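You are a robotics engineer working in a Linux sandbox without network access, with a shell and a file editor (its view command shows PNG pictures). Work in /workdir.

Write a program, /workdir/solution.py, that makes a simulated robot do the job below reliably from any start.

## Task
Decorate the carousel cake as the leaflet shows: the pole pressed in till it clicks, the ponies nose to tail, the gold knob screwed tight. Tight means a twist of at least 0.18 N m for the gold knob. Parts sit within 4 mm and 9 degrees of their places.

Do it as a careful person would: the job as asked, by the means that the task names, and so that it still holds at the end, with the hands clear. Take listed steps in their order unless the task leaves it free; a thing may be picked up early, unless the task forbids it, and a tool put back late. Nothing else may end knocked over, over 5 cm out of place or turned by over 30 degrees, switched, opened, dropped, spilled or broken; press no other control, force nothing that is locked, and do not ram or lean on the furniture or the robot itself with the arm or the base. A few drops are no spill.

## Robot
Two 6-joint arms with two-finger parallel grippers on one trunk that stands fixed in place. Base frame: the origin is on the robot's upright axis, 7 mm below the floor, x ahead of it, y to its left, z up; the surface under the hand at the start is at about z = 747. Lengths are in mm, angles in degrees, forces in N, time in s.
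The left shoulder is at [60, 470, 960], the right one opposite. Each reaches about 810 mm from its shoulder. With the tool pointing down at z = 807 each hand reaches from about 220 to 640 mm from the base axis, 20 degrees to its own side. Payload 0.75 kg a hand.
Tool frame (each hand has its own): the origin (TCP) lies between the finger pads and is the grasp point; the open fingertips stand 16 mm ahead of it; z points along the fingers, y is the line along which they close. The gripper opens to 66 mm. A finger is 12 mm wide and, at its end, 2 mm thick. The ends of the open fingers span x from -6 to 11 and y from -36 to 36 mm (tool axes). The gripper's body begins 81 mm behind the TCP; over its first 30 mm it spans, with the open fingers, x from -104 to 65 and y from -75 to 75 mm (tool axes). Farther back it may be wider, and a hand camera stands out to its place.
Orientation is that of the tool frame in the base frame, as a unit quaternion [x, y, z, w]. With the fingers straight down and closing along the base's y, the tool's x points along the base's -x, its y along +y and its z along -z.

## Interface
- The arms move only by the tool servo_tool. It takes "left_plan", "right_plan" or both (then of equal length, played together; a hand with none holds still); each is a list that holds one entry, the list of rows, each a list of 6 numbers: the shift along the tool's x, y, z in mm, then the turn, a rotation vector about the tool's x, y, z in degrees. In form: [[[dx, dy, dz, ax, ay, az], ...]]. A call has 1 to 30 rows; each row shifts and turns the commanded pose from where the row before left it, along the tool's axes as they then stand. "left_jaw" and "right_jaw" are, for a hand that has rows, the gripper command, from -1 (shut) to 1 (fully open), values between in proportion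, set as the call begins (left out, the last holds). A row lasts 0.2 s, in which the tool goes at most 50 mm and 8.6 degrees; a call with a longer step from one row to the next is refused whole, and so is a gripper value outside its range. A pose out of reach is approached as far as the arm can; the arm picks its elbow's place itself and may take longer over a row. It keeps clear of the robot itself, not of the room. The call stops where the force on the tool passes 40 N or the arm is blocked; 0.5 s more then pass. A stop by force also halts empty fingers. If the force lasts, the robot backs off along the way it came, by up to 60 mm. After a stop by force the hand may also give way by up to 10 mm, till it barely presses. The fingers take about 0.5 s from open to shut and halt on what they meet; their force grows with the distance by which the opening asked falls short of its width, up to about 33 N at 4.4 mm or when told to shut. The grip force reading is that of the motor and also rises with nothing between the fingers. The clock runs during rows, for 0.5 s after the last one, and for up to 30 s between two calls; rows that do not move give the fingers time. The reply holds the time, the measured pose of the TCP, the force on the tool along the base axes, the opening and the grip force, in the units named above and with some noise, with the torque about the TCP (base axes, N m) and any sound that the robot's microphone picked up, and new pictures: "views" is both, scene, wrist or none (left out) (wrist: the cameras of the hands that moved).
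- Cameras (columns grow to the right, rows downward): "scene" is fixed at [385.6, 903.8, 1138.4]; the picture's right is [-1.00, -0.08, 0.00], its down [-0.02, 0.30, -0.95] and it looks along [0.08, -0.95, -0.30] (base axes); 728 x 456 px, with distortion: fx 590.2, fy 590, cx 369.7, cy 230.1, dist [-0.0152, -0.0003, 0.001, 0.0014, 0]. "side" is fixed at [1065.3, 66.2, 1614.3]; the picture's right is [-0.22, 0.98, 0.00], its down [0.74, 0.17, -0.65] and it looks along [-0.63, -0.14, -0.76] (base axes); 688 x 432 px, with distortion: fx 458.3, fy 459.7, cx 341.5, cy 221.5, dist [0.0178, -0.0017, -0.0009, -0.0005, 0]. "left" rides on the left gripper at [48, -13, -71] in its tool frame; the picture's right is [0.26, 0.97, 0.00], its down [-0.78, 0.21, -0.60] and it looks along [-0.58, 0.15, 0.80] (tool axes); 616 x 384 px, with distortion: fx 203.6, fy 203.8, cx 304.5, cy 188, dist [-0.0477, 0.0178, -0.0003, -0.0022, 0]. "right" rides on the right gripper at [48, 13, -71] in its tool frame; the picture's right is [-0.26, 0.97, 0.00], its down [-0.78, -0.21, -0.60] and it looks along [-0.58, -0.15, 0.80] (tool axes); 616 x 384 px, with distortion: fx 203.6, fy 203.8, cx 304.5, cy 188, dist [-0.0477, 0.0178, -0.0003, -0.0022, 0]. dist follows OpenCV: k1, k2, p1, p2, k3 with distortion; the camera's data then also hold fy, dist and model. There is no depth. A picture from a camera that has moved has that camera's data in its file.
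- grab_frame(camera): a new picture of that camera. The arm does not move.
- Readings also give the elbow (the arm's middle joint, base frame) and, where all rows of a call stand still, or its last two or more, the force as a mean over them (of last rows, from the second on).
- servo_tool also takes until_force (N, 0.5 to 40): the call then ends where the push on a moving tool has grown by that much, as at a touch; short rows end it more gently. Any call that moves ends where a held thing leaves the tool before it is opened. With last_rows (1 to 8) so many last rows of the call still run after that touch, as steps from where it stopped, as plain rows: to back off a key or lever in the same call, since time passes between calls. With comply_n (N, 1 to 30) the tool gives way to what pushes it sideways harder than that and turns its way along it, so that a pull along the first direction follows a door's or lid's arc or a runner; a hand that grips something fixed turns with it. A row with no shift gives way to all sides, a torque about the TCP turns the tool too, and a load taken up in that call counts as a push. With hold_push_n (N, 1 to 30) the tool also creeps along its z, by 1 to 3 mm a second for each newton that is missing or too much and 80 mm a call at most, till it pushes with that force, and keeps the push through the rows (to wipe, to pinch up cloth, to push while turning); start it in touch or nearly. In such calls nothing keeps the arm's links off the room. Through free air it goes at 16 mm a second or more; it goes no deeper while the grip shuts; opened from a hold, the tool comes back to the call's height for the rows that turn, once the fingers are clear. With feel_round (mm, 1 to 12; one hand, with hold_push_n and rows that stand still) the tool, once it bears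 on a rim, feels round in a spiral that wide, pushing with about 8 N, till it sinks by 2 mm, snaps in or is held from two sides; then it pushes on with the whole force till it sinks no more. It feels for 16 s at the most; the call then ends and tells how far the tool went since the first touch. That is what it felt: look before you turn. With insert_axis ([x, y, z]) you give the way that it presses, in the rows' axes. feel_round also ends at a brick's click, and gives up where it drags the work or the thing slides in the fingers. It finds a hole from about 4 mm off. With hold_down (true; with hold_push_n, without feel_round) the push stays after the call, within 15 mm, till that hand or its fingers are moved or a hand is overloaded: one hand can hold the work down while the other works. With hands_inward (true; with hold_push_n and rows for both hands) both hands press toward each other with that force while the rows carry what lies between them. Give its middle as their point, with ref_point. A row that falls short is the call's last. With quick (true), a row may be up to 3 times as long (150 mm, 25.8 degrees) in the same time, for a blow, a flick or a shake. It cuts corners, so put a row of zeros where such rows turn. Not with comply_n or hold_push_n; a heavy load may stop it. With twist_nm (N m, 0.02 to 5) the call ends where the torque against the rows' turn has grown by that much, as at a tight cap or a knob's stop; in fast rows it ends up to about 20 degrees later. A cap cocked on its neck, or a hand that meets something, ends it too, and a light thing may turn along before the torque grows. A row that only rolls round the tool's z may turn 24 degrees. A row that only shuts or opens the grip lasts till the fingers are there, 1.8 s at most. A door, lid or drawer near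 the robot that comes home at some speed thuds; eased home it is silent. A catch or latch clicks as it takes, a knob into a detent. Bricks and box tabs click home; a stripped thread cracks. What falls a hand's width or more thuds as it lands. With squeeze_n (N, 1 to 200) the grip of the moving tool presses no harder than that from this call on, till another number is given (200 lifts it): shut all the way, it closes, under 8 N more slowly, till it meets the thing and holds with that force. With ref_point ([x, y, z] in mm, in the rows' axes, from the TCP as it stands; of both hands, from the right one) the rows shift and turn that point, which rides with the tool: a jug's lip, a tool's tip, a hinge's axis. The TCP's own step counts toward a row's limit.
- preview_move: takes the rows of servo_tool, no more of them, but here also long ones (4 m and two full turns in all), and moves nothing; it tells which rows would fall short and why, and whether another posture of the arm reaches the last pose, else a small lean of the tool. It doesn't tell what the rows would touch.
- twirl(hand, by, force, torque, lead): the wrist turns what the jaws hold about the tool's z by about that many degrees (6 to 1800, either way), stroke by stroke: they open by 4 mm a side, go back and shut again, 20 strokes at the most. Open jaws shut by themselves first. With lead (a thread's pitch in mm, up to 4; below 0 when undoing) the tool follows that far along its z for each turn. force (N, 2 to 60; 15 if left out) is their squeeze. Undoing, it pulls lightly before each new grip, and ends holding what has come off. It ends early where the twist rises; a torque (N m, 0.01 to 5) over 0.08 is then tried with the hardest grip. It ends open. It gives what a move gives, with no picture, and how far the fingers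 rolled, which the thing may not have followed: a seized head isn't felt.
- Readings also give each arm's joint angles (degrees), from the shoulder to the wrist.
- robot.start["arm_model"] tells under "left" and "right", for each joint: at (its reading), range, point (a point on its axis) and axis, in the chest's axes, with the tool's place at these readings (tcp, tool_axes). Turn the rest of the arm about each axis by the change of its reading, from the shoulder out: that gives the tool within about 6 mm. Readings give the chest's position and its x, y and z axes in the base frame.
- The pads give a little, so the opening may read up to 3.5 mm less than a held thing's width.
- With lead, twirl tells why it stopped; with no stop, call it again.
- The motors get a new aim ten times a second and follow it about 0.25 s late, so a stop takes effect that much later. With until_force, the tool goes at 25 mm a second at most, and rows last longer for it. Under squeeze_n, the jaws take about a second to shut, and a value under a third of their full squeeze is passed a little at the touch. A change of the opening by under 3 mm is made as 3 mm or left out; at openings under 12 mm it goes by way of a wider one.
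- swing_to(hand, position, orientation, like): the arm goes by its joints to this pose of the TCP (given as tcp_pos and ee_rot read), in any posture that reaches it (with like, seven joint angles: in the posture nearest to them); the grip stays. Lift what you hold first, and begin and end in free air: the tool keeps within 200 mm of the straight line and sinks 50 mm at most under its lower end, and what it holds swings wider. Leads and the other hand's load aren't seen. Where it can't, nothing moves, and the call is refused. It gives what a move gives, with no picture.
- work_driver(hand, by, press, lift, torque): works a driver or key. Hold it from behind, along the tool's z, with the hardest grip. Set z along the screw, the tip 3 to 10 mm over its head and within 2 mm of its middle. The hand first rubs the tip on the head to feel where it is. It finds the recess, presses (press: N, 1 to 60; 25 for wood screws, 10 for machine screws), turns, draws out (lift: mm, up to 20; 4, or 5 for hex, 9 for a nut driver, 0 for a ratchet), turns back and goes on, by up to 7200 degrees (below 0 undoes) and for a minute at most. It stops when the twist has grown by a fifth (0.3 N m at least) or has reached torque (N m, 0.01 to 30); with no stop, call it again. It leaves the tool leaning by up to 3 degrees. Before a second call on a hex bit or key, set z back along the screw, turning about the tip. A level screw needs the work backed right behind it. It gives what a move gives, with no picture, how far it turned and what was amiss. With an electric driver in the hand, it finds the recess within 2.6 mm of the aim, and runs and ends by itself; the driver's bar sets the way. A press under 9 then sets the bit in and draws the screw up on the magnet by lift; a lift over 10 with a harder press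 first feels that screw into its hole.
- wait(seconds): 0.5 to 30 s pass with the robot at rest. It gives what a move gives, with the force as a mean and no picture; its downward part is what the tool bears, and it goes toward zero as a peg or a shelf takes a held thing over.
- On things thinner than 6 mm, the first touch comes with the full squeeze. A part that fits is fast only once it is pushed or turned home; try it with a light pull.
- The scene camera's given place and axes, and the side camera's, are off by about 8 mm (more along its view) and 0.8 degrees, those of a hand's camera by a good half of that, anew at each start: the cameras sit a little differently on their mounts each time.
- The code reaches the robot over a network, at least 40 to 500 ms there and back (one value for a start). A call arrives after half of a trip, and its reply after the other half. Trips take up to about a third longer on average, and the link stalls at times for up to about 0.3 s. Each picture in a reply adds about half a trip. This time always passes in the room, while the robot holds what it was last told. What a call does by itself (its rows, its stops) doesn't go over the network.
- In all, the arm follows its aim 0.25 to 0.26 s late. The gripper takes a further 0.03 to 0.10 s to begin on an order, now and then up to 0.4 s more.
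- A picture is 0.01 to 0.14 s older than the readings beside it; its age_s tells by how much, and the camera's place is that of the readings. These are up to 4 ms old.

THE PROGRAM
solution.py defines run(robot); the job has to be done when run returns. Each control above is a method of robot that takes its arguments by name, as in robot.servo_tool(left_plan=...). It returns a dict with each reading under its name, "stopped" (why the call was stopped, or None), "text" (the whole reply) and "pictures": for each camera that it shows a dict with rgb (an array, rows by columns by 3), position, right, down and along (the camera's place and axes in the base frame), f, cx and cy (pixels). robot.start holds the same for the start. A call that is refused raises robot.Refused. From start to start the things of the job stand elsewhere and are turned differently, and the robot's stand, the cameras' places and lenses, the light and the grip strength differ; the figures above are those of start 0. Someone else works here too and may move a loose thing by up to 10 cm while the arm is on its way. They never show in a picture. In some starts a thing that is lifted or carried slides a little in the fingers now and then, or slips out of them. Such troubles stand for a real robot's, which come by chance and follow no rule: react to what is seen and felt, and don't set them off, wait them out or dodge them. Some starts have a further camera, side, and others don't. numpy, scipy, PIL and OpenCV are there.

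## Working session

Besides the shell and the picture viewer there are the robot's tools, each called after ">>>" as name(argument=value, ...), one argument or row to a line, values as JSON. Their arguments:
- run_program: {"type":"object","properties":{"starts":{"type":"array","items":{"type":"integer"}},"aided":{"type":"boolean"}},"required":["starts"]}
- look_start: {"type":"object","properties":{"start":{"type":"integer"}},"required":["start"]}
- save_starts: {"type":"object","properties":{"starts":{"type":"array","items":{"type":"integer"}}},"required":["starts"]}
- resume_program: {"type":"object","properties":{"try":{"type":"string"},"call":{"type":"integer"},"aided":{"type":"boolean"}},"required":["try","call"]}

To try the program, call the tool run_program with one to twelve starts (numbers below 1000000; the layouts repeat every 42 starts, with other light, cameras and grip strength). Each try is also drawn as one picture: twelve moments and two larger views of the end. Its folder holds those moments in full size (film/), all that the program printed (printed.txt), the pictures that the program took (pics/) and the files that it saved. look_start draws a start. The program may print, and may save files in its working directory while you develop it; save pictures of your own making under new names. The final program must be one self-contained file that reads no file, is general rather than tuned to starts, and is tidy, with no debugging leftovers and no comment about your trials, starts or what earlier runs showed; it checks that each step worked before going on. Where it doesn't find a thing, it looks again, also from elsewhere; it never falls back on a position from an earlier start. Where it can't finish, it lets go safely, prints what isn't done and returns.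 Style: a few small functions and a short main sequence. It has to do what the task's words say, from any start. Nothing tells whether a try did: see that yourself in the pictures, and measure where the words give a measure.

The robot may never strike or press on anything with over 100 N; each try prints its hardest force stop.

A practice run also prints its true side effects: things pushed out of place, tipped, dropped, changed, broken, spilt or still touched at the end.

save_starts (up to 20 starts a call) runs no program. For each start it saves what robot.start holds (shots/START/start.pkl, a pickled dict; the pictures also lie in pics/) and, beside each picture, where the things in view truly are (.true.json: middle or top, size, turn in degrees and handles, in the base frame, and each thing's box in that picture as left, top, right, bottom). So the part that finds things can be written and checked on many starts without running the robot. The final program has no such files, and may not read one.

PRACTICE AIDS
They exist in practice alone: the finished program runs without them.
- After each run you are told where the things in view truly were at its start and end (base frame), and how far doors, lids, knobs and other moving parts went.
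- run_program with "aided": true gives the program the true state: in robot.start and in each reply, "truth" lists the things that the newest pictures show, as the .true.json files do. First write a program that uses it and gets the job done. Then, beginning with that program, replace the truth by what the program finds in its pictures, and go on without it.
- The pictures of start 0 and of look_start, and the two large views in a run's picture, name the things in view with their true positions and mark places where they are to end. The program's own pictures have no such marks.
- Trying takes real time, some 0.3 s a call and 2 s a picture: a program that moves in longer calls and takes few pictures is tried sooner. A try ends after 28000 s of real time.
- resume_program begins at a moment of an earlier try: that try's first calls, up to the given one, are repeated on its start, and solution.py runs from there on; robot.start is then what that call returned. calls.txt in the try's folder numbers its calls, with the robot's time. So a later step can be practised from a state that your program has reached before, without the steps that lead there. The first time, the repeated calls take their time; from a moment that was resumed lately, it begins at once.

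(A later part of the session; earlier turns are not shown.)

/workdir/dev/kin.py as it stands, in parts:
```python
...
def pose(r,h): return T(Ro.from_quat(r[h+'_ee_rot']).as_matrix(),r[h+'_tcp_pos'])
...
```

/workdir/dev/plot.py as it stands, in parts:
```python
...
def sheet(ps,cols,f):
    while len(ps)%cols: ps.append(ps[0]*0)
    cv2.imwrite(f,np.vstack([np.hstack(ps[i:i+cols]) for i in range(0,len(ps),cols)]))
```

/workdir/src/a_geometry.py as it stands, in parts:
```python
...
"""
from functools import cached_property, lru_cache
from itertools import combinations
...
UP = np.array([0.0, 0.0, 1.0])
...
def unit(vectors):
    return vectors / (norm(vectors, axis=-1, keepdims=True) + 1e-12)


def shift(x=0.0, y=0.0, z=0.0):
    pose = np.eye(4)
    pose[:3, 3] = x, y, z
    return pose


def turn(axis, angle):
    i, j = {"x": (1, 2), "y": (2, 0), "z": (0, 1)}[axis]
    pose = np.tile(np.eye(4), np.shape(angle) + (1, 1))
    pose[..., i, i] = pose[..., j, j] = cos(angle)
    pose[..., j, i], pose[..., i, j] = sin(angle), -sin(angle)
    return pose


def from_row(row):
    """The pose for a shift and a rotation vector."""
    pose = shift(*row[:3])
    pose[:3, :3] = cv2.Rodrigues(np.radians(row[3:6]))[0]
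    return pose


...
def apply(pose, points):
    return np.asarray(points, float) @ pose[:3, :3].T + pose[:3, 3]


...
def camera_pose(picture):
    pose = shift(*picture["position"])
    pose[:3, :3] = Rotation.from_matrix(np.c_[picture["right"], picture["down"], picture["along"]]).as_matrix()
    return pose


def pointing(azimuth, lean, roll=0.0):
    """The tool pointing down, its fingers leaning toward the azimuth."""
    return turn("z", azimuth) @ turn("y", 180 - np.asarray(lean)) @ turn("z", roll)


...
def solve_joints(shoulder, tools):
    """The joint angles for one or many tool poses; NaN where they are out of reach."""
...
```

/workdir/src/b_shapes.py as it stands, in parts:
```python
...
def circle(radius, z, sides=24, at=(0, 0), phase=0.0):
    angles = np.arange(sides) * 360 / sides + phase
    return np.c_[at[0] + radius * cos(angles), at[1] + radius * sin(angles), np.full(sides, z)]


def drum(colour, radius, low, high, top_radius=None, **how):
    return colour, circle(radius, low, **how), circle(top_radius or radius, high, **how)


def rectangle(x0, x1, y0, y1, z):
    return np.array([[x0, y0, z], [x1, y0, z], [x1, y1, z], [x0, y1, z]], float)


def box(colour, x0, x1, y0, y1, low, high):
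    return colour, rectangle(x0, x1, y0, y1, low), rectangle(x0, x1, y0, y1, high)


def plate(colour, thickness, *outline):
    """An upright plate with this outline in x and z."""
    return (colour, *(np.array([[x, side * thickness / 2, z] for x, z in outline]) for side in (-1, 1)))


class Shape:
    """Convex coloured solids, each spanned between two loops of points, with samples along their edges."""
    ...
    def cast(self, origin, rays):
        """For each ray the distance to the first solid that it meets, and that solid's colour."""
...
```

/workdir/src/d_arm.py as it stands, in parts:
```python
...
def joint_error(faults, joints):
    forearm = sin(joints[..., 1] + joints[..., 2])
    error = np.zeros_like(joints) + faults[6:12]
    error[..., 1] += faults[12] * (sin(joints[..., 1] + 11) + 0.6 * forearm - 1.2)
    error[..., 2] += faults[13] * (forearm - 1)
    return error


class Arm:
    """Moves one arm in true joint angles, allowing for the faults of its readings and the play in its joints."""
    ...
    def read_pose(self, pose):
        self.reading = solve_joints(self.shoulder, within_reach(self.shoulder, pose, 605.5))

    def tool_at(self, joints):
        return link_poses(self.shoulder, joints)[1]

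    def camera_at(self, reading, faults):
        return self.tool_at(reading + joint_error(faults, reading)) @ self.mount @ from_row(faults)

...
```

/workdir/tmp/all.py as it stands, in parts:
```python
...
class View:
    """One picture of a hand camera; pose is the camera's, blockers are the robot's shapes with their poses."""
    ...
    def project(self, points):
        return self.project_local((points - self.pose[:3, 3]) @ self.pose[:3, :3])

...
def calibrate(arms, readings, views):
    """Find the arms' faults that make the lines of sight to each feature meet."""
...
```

```bash
cd /workdir; for v in A B C end; do grep -h "^$v " runs/011_*/printed.txt; done
```

```text
A [4.17 2.08 6.55 1.31 0.9 ] [ 7.    3.17 12.3   2.07  1.82]
A [3.17 2.63 4.85 1.25 0.94] [6.   4.25 8.2  2.23 1.35]
A [2.5  1.66 3.45 1.03 0.91] [7.   2.46 6.9  2.1  1.57]
A [4.5  2.34 3.02 0.97 0.68] [7.   3.45 5.1  1.94 1.37]
A [3.   2.24 3.38 0.97 0.65] [6.   3.5  5.   1.82 0.82]
A [2.5  2.5  2.95 0.63 0.64] [7.   3.48 7.7  1.57 1.04]
A [2.33 3.21 3.12 0.51 0.9 ] [6.   5.52 6.9  0.86 1.5 ]
A [2.   2.58 3.47 0.8  0.73] [3.   5.58 6.5  1.24 0.97]
B [3.83 2.08 5.05 1.22 0.73] [ 7.    2.85 11.    2.19  1.13]
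B [4.33 1.22 6.83 1.1  0.85] [ 7.    1.88 13.1   3.08  1.3 ]
B [3.67 1.05 3.75 1.05 0.92] [ 7.    1.81 12.1   1.44  1.78]
B [4.17 1.64 3.17 1.12 0.51] [7.   2.6  7.2  1.92 0.85]
B [4.   1.47 2.93 1.16 0.67] [7.   2.33 9.2  2.78 1.17]
B [3.83 2.1  2.4  0.65 0.52] [7.   5.01 5.2  1.07 1.2 ]
B [2.67 1.38 3.4  1.23 0.64] [7.   3.98 5.8  2.22 1.11]
B [4.17 1.27 2.05 0.5  0.58] [7.   2.41 6.8  0.8  1.23]
C [6.   1.89 4.72 2.45 0.67] [ 7.    2.66 16.2   3.76  1.89]
C [6.17 2.61 5.28 2.3  0.67] [ 7.    5.46 16.3   3.12  1.69]
C [3.5  1.36 3.88 1.08 0.59] [ 7.    2.06 12.6   2.83  1.32]
C [2.83 1.99 3.18 0.98 0.54] [7.   4.6  5.   2.82 0.88]
C [2.67 1.07 1.42 0.66 0.44] [6.   1.77 5.   1.47 0.55]
C [2.   1.29 3.18 0.8  0.69] [6.   2.21 9.5  1.33 1.21]
C [3.83 2.2  3.37 1.88 0.42] [7.   3.7  5.6  3.99 0.59]
C [3.83 0.78 3.13 1.12 0.52] [7.   1.43 5.9  2.4  0.79]
end 122.98613405227661 236.1
end 107.03125667572021 199.3
end 103.16513180732727 194.4
end 106.01461553573608 198.6
end 108.6552963256836 209.5
end 95.36619710922241 172.5
end 100.41420984268188 184.4
end 111.0536777973175 214.5
```

```bash
cd /workdir && mkdir -p data && for d in runs/010_* runs/011_*; do cp $d/survey.pkl data/survey_${d##*start}.pkl; done
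python - <<'E'
s=open('src/b_shapes.py').read()
s+='''
    def top_view(self, pose, step):
        """Seen from above on a grid round the pose: the points met (NaN heights beside it) and their colours."""
        size = (self.radius + norm(self.middle)) // step + 4
        grid = np.dstack(np.meshgrid(*[np.arange(-size, size + 1) * step] * 2, 0.0, indexing="ij")) + pose[:3, 3]
        eye = pose[:3, 3] + 2e4 * UP
        rays = unit(grid.reshape(-1, 3) - eye)
        distance, colour = self.cast(apply(inv(pose), eye), rays @ pose[:3, :3])
        grid[..., 2] = np.where(distance < np.inf, eye[2] + distance * rays[:, 2], np.nan).reshape(grid.shape[:2])
        return grid, colour.reshape(grid.shape[:2])

    @cached_property
    def cloud(self):
        """Points on its edges and upper faces."""
        step = 4 + self.radius / 60
        points = np.r_[self.points, self.top_view(np.eye(4), step)[0].reshape(-1, 3)]
        points = points[np.isfinite(points[:, 2])]
        return points[np.unique(points // step, axis=0, return_index=True)[1]]

    def gaps(self, points):
        """How far at least each point lies outside each solid."""
        heights = points.astype(np.float32) @ self.planes[:, :3].T - self.planes[:, 3]
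        return np.maximum.reduceat(heights, self.first_plane, axis=1)
'''
open('src/b_shapes.py','w').write(s)
E
cat > src/b_shapes2.py <<'E'


@lru_cache(maxsize=None)
def hand_shape(opening, camera_side=0):
    """The fingers, the gripper and the wrist in the tool's frame; with a side, the hand camera too."""
    solids = []
    for side in (-1, 1):
        loops = [rectangle(x0, x1, side * (opening / 2 + inner), side * (opening / 2 + outer), z)
                 for x0, x1, inner, outer, z in ((-3, 7.5, 0, 2.5, 16), (-8.5, 13, 0, 8, 0), (-28, 31, 4, 25, -45),
                                                 (-24, 24, 5, 26, -81))]
        solids += lofted("hand", loops)
    solids += [box("hand", -36, 32, -75, 75, -104, -81), box("hand", -45, 28, -38, 38, -235, -104),
               box("hand", -120, -70, -25, 25, -140, -88), box("hand", -70, -45, -22, 22, -140, -112)]
    if camera_side:
        solids.append(box("hand", 32, 68, -25 * camera_side, -camera_side, -88, -70))
    return Shape(solids, spacing=12)


def lofted(colour, loops):
    return [(colour, low, high) for low, high in zip(loops, loops[1:])]


def cake_shape():
    solids = [drum("board", 142, 0, BOARD, sides=48), drum("white", 11.5, 70, 90), drum("hole", 5.4, 90, 90.05)]
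    solids += lofted("unknown", [circle(r, z) for r, z in ((101, BOARD), (101, 44), (94, 62), (84, 75), (68, 83))])
    for ring in RINGS:
        solids += [drum("ring", 17.7, BOARD, 16.5, at=ring, sides=12),
                   drum("board", 13.1, 16.5, 16.55, at=ring, sides=12)]
    return Shape(solids)


def deck_shape():
    return Shape([drum("sky", 74, 0, 4, sides=48), drum("sky", 12, 4, 16), drum("hole", 5.5, 16, 16.05)]
                 + [drum("gold", 7.1, 4, 17, at=socket, sides=16) for socket in SOCKETS])


def canopy_shape():
    solids = [drum("white", 78, 0, 7.5, sides=32), drum("white", 78, 7.5, 21.7, 12, sides=32),
              drum("white", 12, 21.7, 36), drum("hole", 5.5, 36, 36.05)]
    section = [[12.05, 0, 21.75], [78.05, 0, 7.55], [78.05, 0, 0], [12.05, 0, 0]]
    for stripe in range(0, 360, 45):
        solids += lofted("red", [apply(turn("z", stripe + angle), section) for angle in (0, 11.25, 22.5)])
    return Shape(solids)


def pony_shape():
    return Shape([
        drum("gold", 2.45, 0, 80, sides=12),
        plate("sugar", 11, (-16, 42.5), (-12.4, 46.4), (8.5, 46.2), (12, 42.5), (12.6, 35), (9.4, 33), (-12, 32.8),
              (-14.8, 35)),
        plate("sugar", 8.3, (-15.2, 35.8), (-9.6, 31.7), (-15.7, 24.1), (-18.6, 25.1)),
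        plate("sugar", 8.3, (8.1, 32.1), (13.3, 35.1), (17.2, 26.8), (15, 25.2)),
        plate("sugar", 8.1, (4, 45.3), (12.8, 40), (16, 55), (12, 59.8)),
        plate("sugar", 8.1, (12.8, 61.3), (21.7, 51.3), (20.2, 48), (12.8, 52.8)),
        plate("red", 11.9, (-6.7, 47), (4.4, 47), (3.3, 39), (-5.5, 39)),
        plate("brown", 5, (-15.7, 45.4), (-21.2, 42), (-20.8, 33.7), (-14.9, 34.5)),
        plate("brown", 5, (2.7, 47), (8.5, 58.5), (11.5, 58.5), (6, 47))])


def meringue_shape(colour):
    return Shape(lofted(colour, [circle(r, z, 16) for r, z in ((11.7, 0), (12, 7), (11.1, 14), (6.2, 21), (0.8, 28))]))


@dataclass(eq=False)
class Kind:
    """A sort of thing, and how it is handled. Its frame has the origin at the middle of its foot."""
    name: str
    shape: Shape
    period: float = 0       # the least turn after which it looks the same; 0 if it is round
    grips: tuple = ()       # the heights at which it may be gripped, the best first
    width: float = 0        # its width there
    squeeze: float = 200


BOARD = 13.8
RINGS = circle(122.4, BOARD, 8, phase=22.5)
SOCKETS = circle(54, 4, 6)
RACK_HOLES = [(x, y, 4) for x in (-28, 28) for y in (78, 0, -78)]

CAKE = Kind("cake", cake_shape(), 45)
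LEAFLET = Kind("leaflet", Shape([plate("white", 422, (0, 0), (154, 267), (157, 265), (4, 0))], spacing=6), 360)
RACK = Kind("rack", Shape([box("wood", -48, 48, -108.5, 108.5, 0, 19)], spacing=3), 180)
BLOCK = Kind("block", Shape([box("wood", -55, 55, -26, 26, 0, 31)], spacing=3), 180)
PINK_MERINGUE = Kind("pink meringue", meringue_shape("pink"), 0, (11,), 24, 5)
YELLOW_MERINGUE = Kind("yellow meringue", meringue_shape("yellow"), 0, (11,), 24, 5)
POLE = Kind("pole", Shape([drum("white", 5, 0, 170), drum("white", 12, 22, 34)]), 0, (46, 60, 80, 150), 10)
DECK = Kind("deck", deck_shape(), 60, (12.5,), 24)
BARREL = Kind("barrel", Shape([drum("white", 15, 0, 72), drum("hole", 5.5, -0.05, 72.05)]
                              + [drum("gold", 15.1, z - 1.3, z + 1.3) for z in (6.5, 36, 65.5)]), 0, (56, 44), 30)
PONY = Kind("pony", pony_shape(), 360, (71.5,), 5)
CANOPY = Kind("canopy", canopy_shape(), 45, (29.5,), 24)
KNOB = Kind("knob", Shape([drum("gold", 13.8, 0, 13.5), drum("gold", 8, 13.5, 27.5)]), 0, (8.5,), 27)
FLAG = Kind("flag", Shape([drum("white", 2.5, 0, 54, sides=12), plate("blue", 2, (2, 34), (27, 44), (2, 54))]),
            360, (44,), 5)
E
sed -i 's/^from functools import/from dataclasses import dataclass\nfrom functools import/' src/a_geometry.py
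cat > dev/c1.py <<'E'
import sys;sys.path.insert(0,'.')
from dev.lib import *
class R: pass
def load(i):
    import os
    s,pics=pickle.load(open(f'data/survey_{i}.pkl','rb'));r=R();r.start=s
    arms=[Arm(r,'left',1),Arm(r,'right',-1)];n=len(pics)//2;own=[arms[0]]*n+[arms[1]]*n;rd={a:[] for a in arms}
    for a,p in zip(own,pics): a.read_pose(camera_pose(p)@inv(a.mount));rd[a].append(a.reading)
    if os.path.exists(f'data/cal_{i}.npy'):
        for a,f in zip(arms,np.load(f'data/cal_{i}.npy')): a.faults=f
    else:
        t=time.time();miss,cov=calibrate(arms,rd,[View(p,None,[]) for p in pics]);np.save(f'data/cal_{i}.npy',[a.faults for a in arms])
        f0=np.r_[arms[0].faults,arms[1].faults];q=[solve_joints(a.shoulder,shift(460,-30,850)@pointing(-50*a.side,40)) for a in arms]
        def g(f):
            T=[a.tool_at(k+joint_error(x,k)) for a,k,x in zip(arms,q,np.split(f,2))]
            return np.r_[(T[0]-T[1])[:3,3],*[inv(a.mount@from_row(x))[:3,3] for a,x in zip(arms,np.split(f,2))]]
        J=np.array([(g(f0+1e-4*e)-g(f0))/1e-4 for e in np.eye(28)]).T
        print(i,'%.1fs'%(time.time()-t),len(miss),(abs(miss)<.7).sum(),np.median(abs(miss)).round(2),np.sqrt(np.diag(J@cov@J.T)));print(f0.reshape(2,-1))
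    views=[]
    for a,p,q in zip(own,pics,rd[arms[0]]+rd[arms[1]]):
        a.reading=q;views.append(View(p,a.camera_at(q,a.faults),[(hand_shape(66),a.tool)]))
    return arms,views
if __name__=='__main__':
    ps=[]
    for i in range(12):
        arms,V=load(i)
        for k in (7,13): ps.append(cv2.resize(np.ascontiguousarray(V[k].rgb[::-1,::-1,::-1]),None,fx=.8,fy=.8,interpolation=cv2.INTER_AREA))
    sheet(ps,4,'tmp/a.png')
E
python dev/c1.py
```

```text
0 2.2s 3644 1238 9.84 [0.32 0.4  0.53 0.05 0.28 0.23 0.06 0.33 0.29]
[[ 0.45 -5.51  5.64  0.1  -0.39 -0.28 -0.69  0.13 -0.66  0.1  -0.97  0.36 -0.02  0.13]
 [-2.42 -1.97  6.47 -0.04 -0.27 -0.19  0.6  -0.12 -0.22 -3.01  1.43 -0.48  0.08 -0.38]]
1 2.7s 4882 1815 6.45 [0.35 0.4  0.52 0.13 0.29 0.21 0.09 0.33 0.28]
[[ 0.37  1.63  5.83 -0.31  0.16  0.06  0.79 -0.05  0.34 -2.43  1.18 -0.94  0.11  0.21]
 [ 0.18 -2.31  2.54  0.36  0.1   0.12 -0.34 -0.1   0.6   1.18  0.96  1.02  0.02  0.7 ]]
2 2.5s 5761 2413 3.19 [0.29 0.33 0.48 0.1  0.34 0.27 0.06 0.22 0.16]
[[-1.64  3.59  0.07 -0.42 -0.19 -0.05  0.83  0.15  0.54 -1.25 -0.13  1.28  0.01  0.04]
 [-1.97  0.62 -0.51  0.16  0.17  0.25  1.25  0.2  -0.26 -2.31 -1.07  1.86  0.13 -0.48]]
3 2.7s 5259 2120 4.44 [0.34 0.36 0.51 0.06 0.25 0.19 0.2  0.32 0.26]
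[[-1.76 -1.53 -7.21  0.11 -0.24 -0.01  0.65 -0.39  0.61 -0.59  0.55  2.77  0.1  -0.23]
 [ 5.43  0.37  1.57  0.16 -0.21 -0.38 -0.03  0.18 -0.56  1.01  0.44 -2.71 -0.06  0.7 ]]
4 2.2s 4359 1619 7.65 [0.34 0.35 0.53 0.18 0.34 0.27 0.09 0.27 0.19]
[[  1.07  -0.31 -10.35  -0.19   0.     0.09   1.25   0.23  -0.15  -3.5   -0.12   1.99   0.06   0.23]
 [  1.27  -4.61  -6.07  -0.36   0.45   0.15   0.51   0.08  -0.06  -1.94  -0.5   -3.28   0.     0.29]]
5 2.2s 5189 2096 4.41 [0.33 0.34 0.52 0.08 0.31 0.25 0.06 0.29 0.24]
[[ 1.49  3.44  6.    0.43 -0.43 -0.3   0.29  1.03 -1.19 -1.62 -1.25  0.9  -0.46  1.46]
 [-2.34 -0.51 -1.84 -0.11  0.39  0.24 -0.43  0.23  0.31 -0.77 -0.75 -1.66 -0.01  0.12]]
6 2.9s 5012 2081 3.95 [0.33 0.36 0.48 0.15 0.35 0.26 0.15 0.27 0.23]
[[ 0.13  2.55 -1.24 -0.38 -0.24 -0.05  0.19  0.19  0.31  1.08 -0.85  2.68 -0.03  0.35]
 [ 2.75  1.75  1.37  0.05  0.16  0.19 -0.54  0.02 -0.08  3.   -2.29  2.19  0.12 -0.72]]
7 2.1s 4850 1896 6.6 [0.31 0.34 0.52 0.06 0.35 0.29 0.07 0.28 0.22]
[[ 2.23  3.54  7.45  0.39  0.46  0.37 -0.44  0.1   0.31  1.86  0.3   1.22 -0.09  0.44]
 [-0.46 -1.41  8.8  -0.05  0.16  0.12 -0.51  0.32 -0.    1.67  0.1  -0.19  0.07 -0.27]]
8 2.7s 4993 1902 6.69 [0.38 0.36 0.53 0.12 0.25 0.18 0.08 0.31 0.27]
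[[ 1.92  1.91 -1.98 -0.24  0.14 -0.04  1.19 -0.67  0.4  -3.72  0.6  -2.46  0.2  -0.1 ]
 [ 0.32 -1.99  3.48  0.82  0.42  0.24 -0.6  -0.59  0.12  1.32  1.5  -1.27 -0.    0.45]]
9 2.6s 6002 2586 2.74 [0.3  0.33 0.49 0.15 0.33 0.24 0.14 0.26 0.21]
[[ -2.52   6.54 -13.25  -0.07   0.02  -0.02   0.4    0.34  -0.12  -3.13  -1.16  -1.48  -0.01   0.42]
 [ -2.25  -4.41  10.49   0.66   0.09  -0.09   0.16   0.38  -0.56  -2.81   2.77  -3.82   0.08  -1.36]]
10 2.2s 4625 1930 3.75 [0.35 0.36 0.51 0.16 0.38 0.27 0.13 0.24 0.18]
[[ 0.54  1.4   7.07 -0.3   0.37  0.24  1.78 -0.05  0.52 -4.07  2.2  -0.41  0.14 -0.52]
 [ 1.17 -3.35 -2.82 -0.08  0.38  0.23 -0.38  0.38 -0.04  1.81  1.12 -0.68 -0.01 -0.06]]
11 2.7s 5491 2487 1.85 [0.31 0.33 0.51 0.15 0.37 0.26 0.06 0.28 0.24]
[[ 1.64  1.4  16.91  0.09 -0.02 -0.08 -1.43  0.45 -0.9   1.4  -2.23 -0.66 -0.01  0.14]
 [-3.1   1.37 -3.72  0.19  0.07 -0.13  0.34 -0.1   0.08 -3.18  1.02 -4.68  0.19 -1.02]]
```

View /workdir/tmp/a.png

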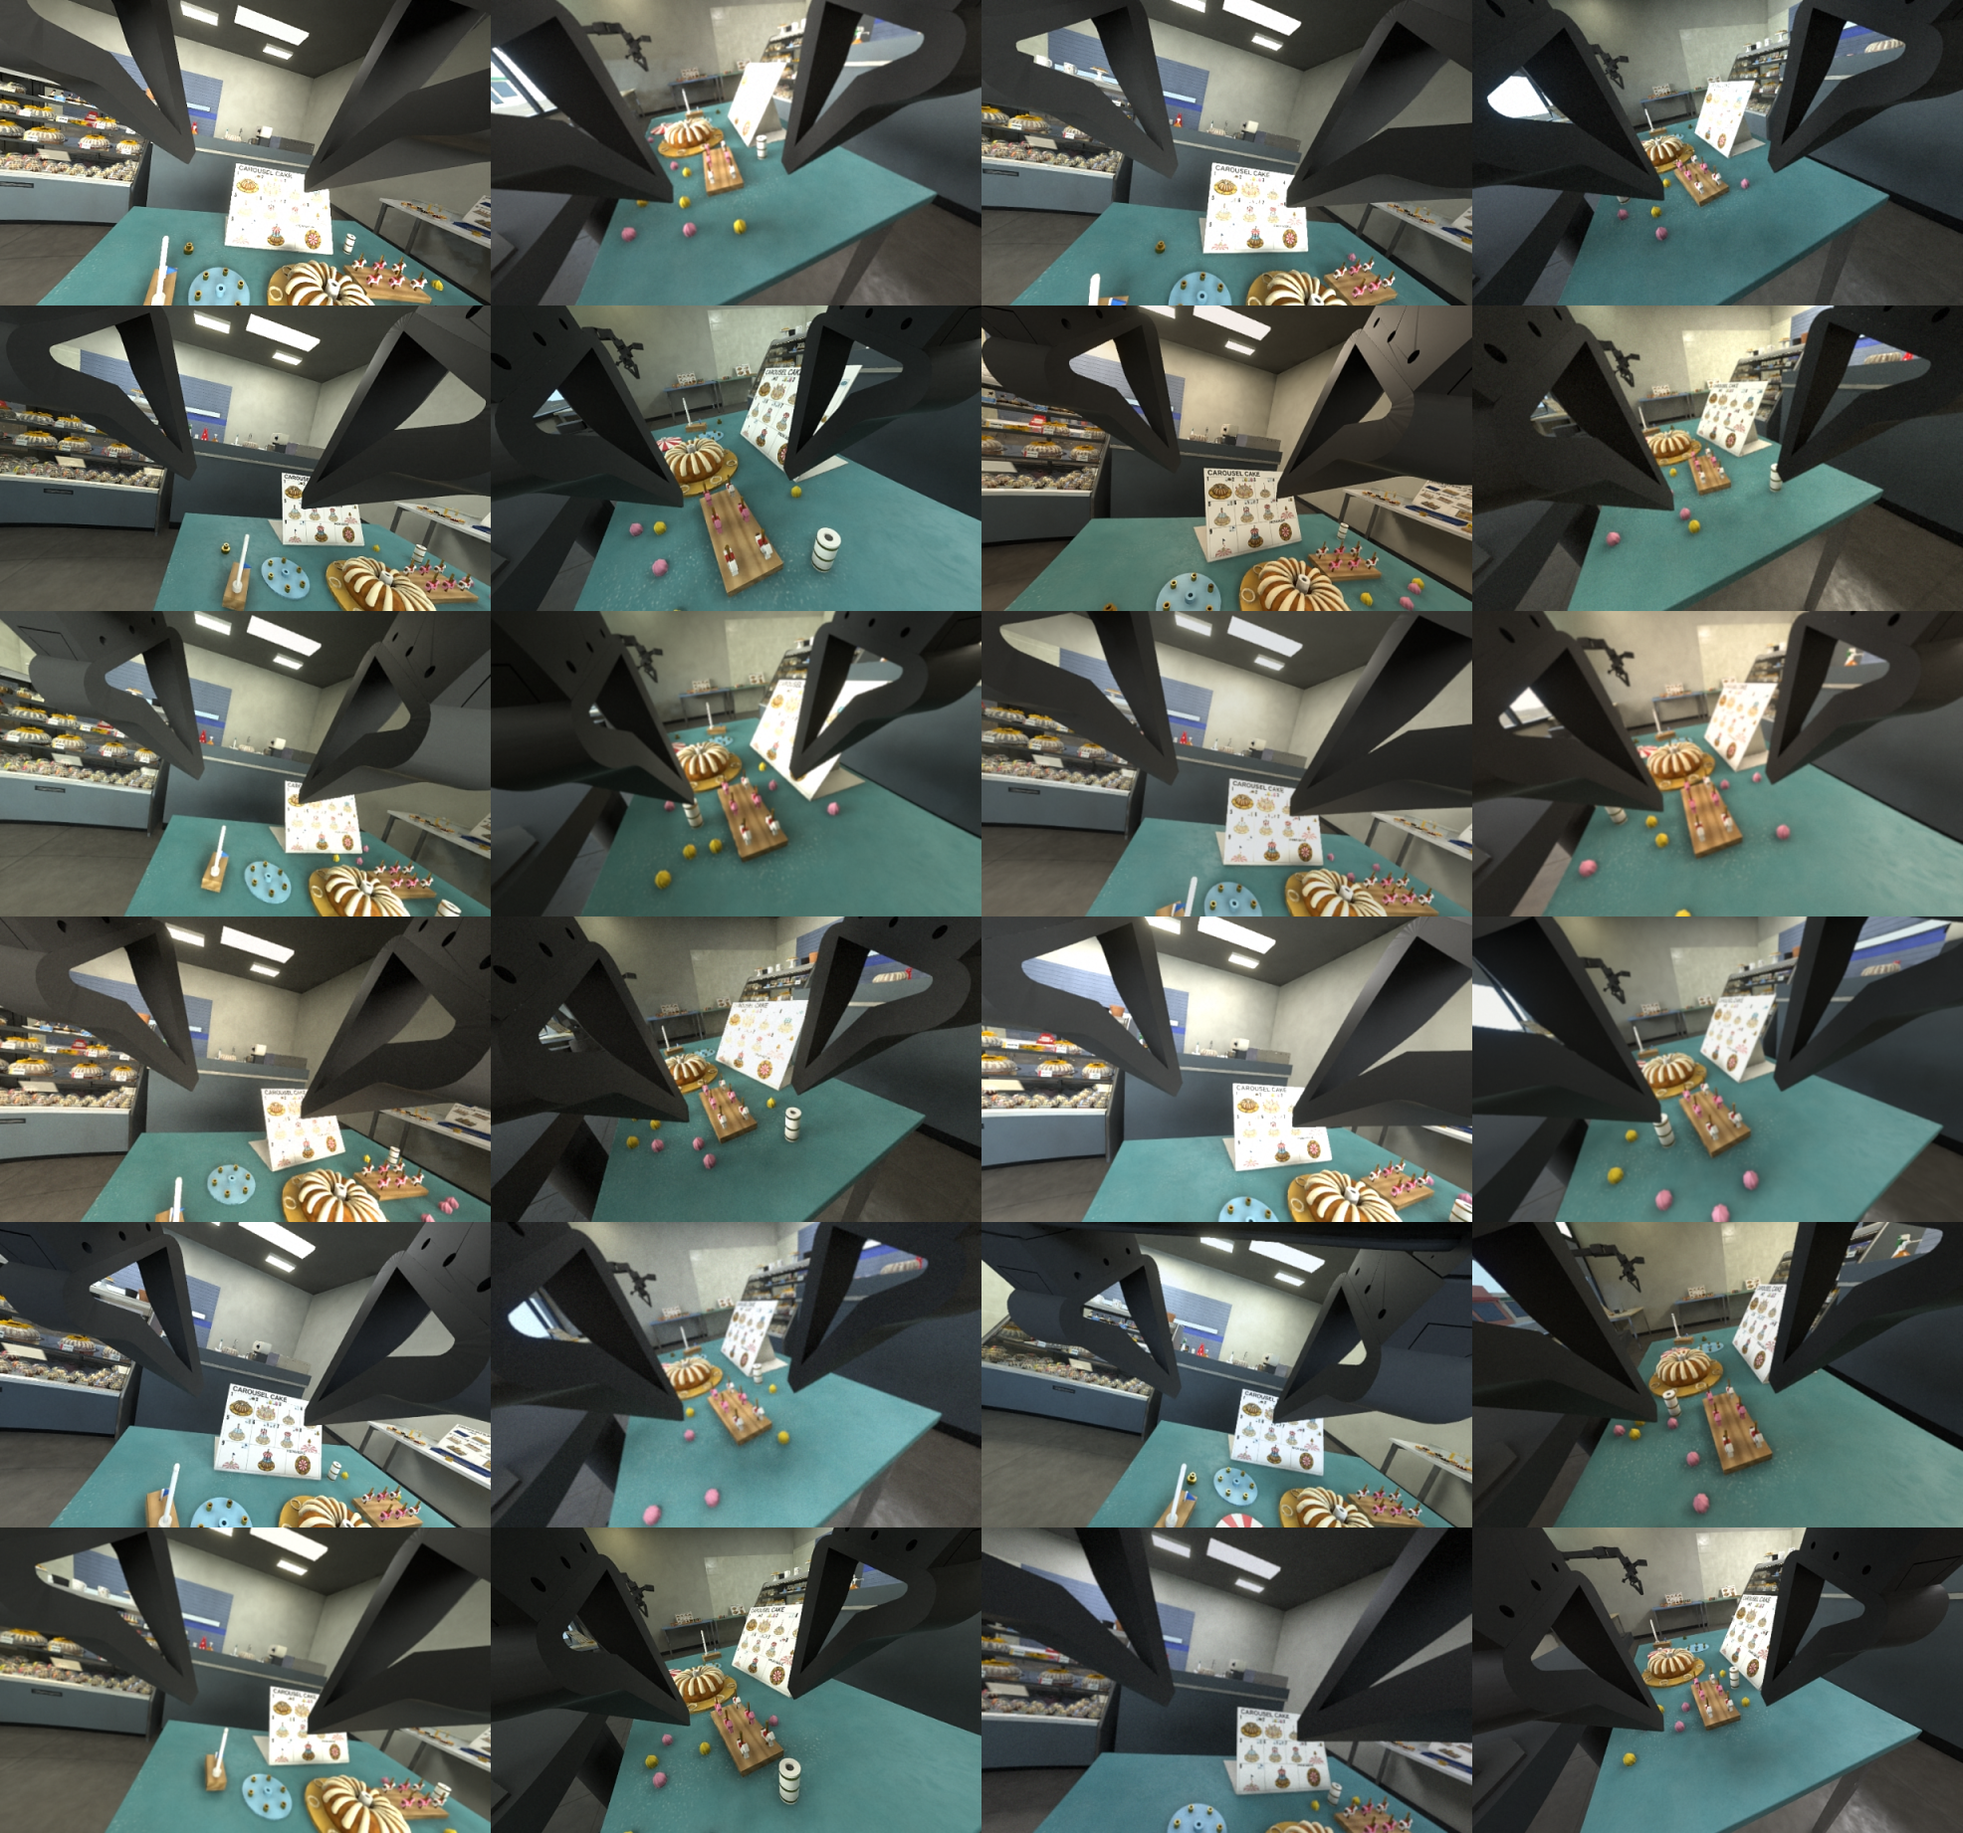

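```bash
cd /workdir && cat > dev/c2.py <<'E'
import sys;sys.path.insert(0,'.')
from dev.c1 import *
ps=[]
for i in map(int,sys.argv[1:]):
    arms,V=load(i);n=len(V)//2
    for k in (0,n):
        v=V[k];im=np.max([w.rgb for w in V[k:k+n]],0)[...,::-1];T=v.blockers[0][1]
        for s in (-1,1):
            px=v.project(apply(T,[[x,s*(33+y),16] for x in (-3,7.5) for y in (0,2.5)]));c=px.mean(0);S=6
            o=cv2.warpAffine(im,np.array([[-S,0,100+S*c[0]],[0,-S,100+S*c[1]]]),(200,200),flags=cv2.INTER_CUBIC)
            for a in px: cv2.circle(o,tuple((100-S*(a-c)).round().astype(int)),2,(0,0,255),-1)
            cv2.putText(o,f'{i} {"LR"[k>0]}',(3,14),0,.5,(0,255,255));ps.append(o)
sheet(ps,8,'tmp/a.png')
E
python dev/c2.py $(seq 0 11)
```

```text
(no output)
```

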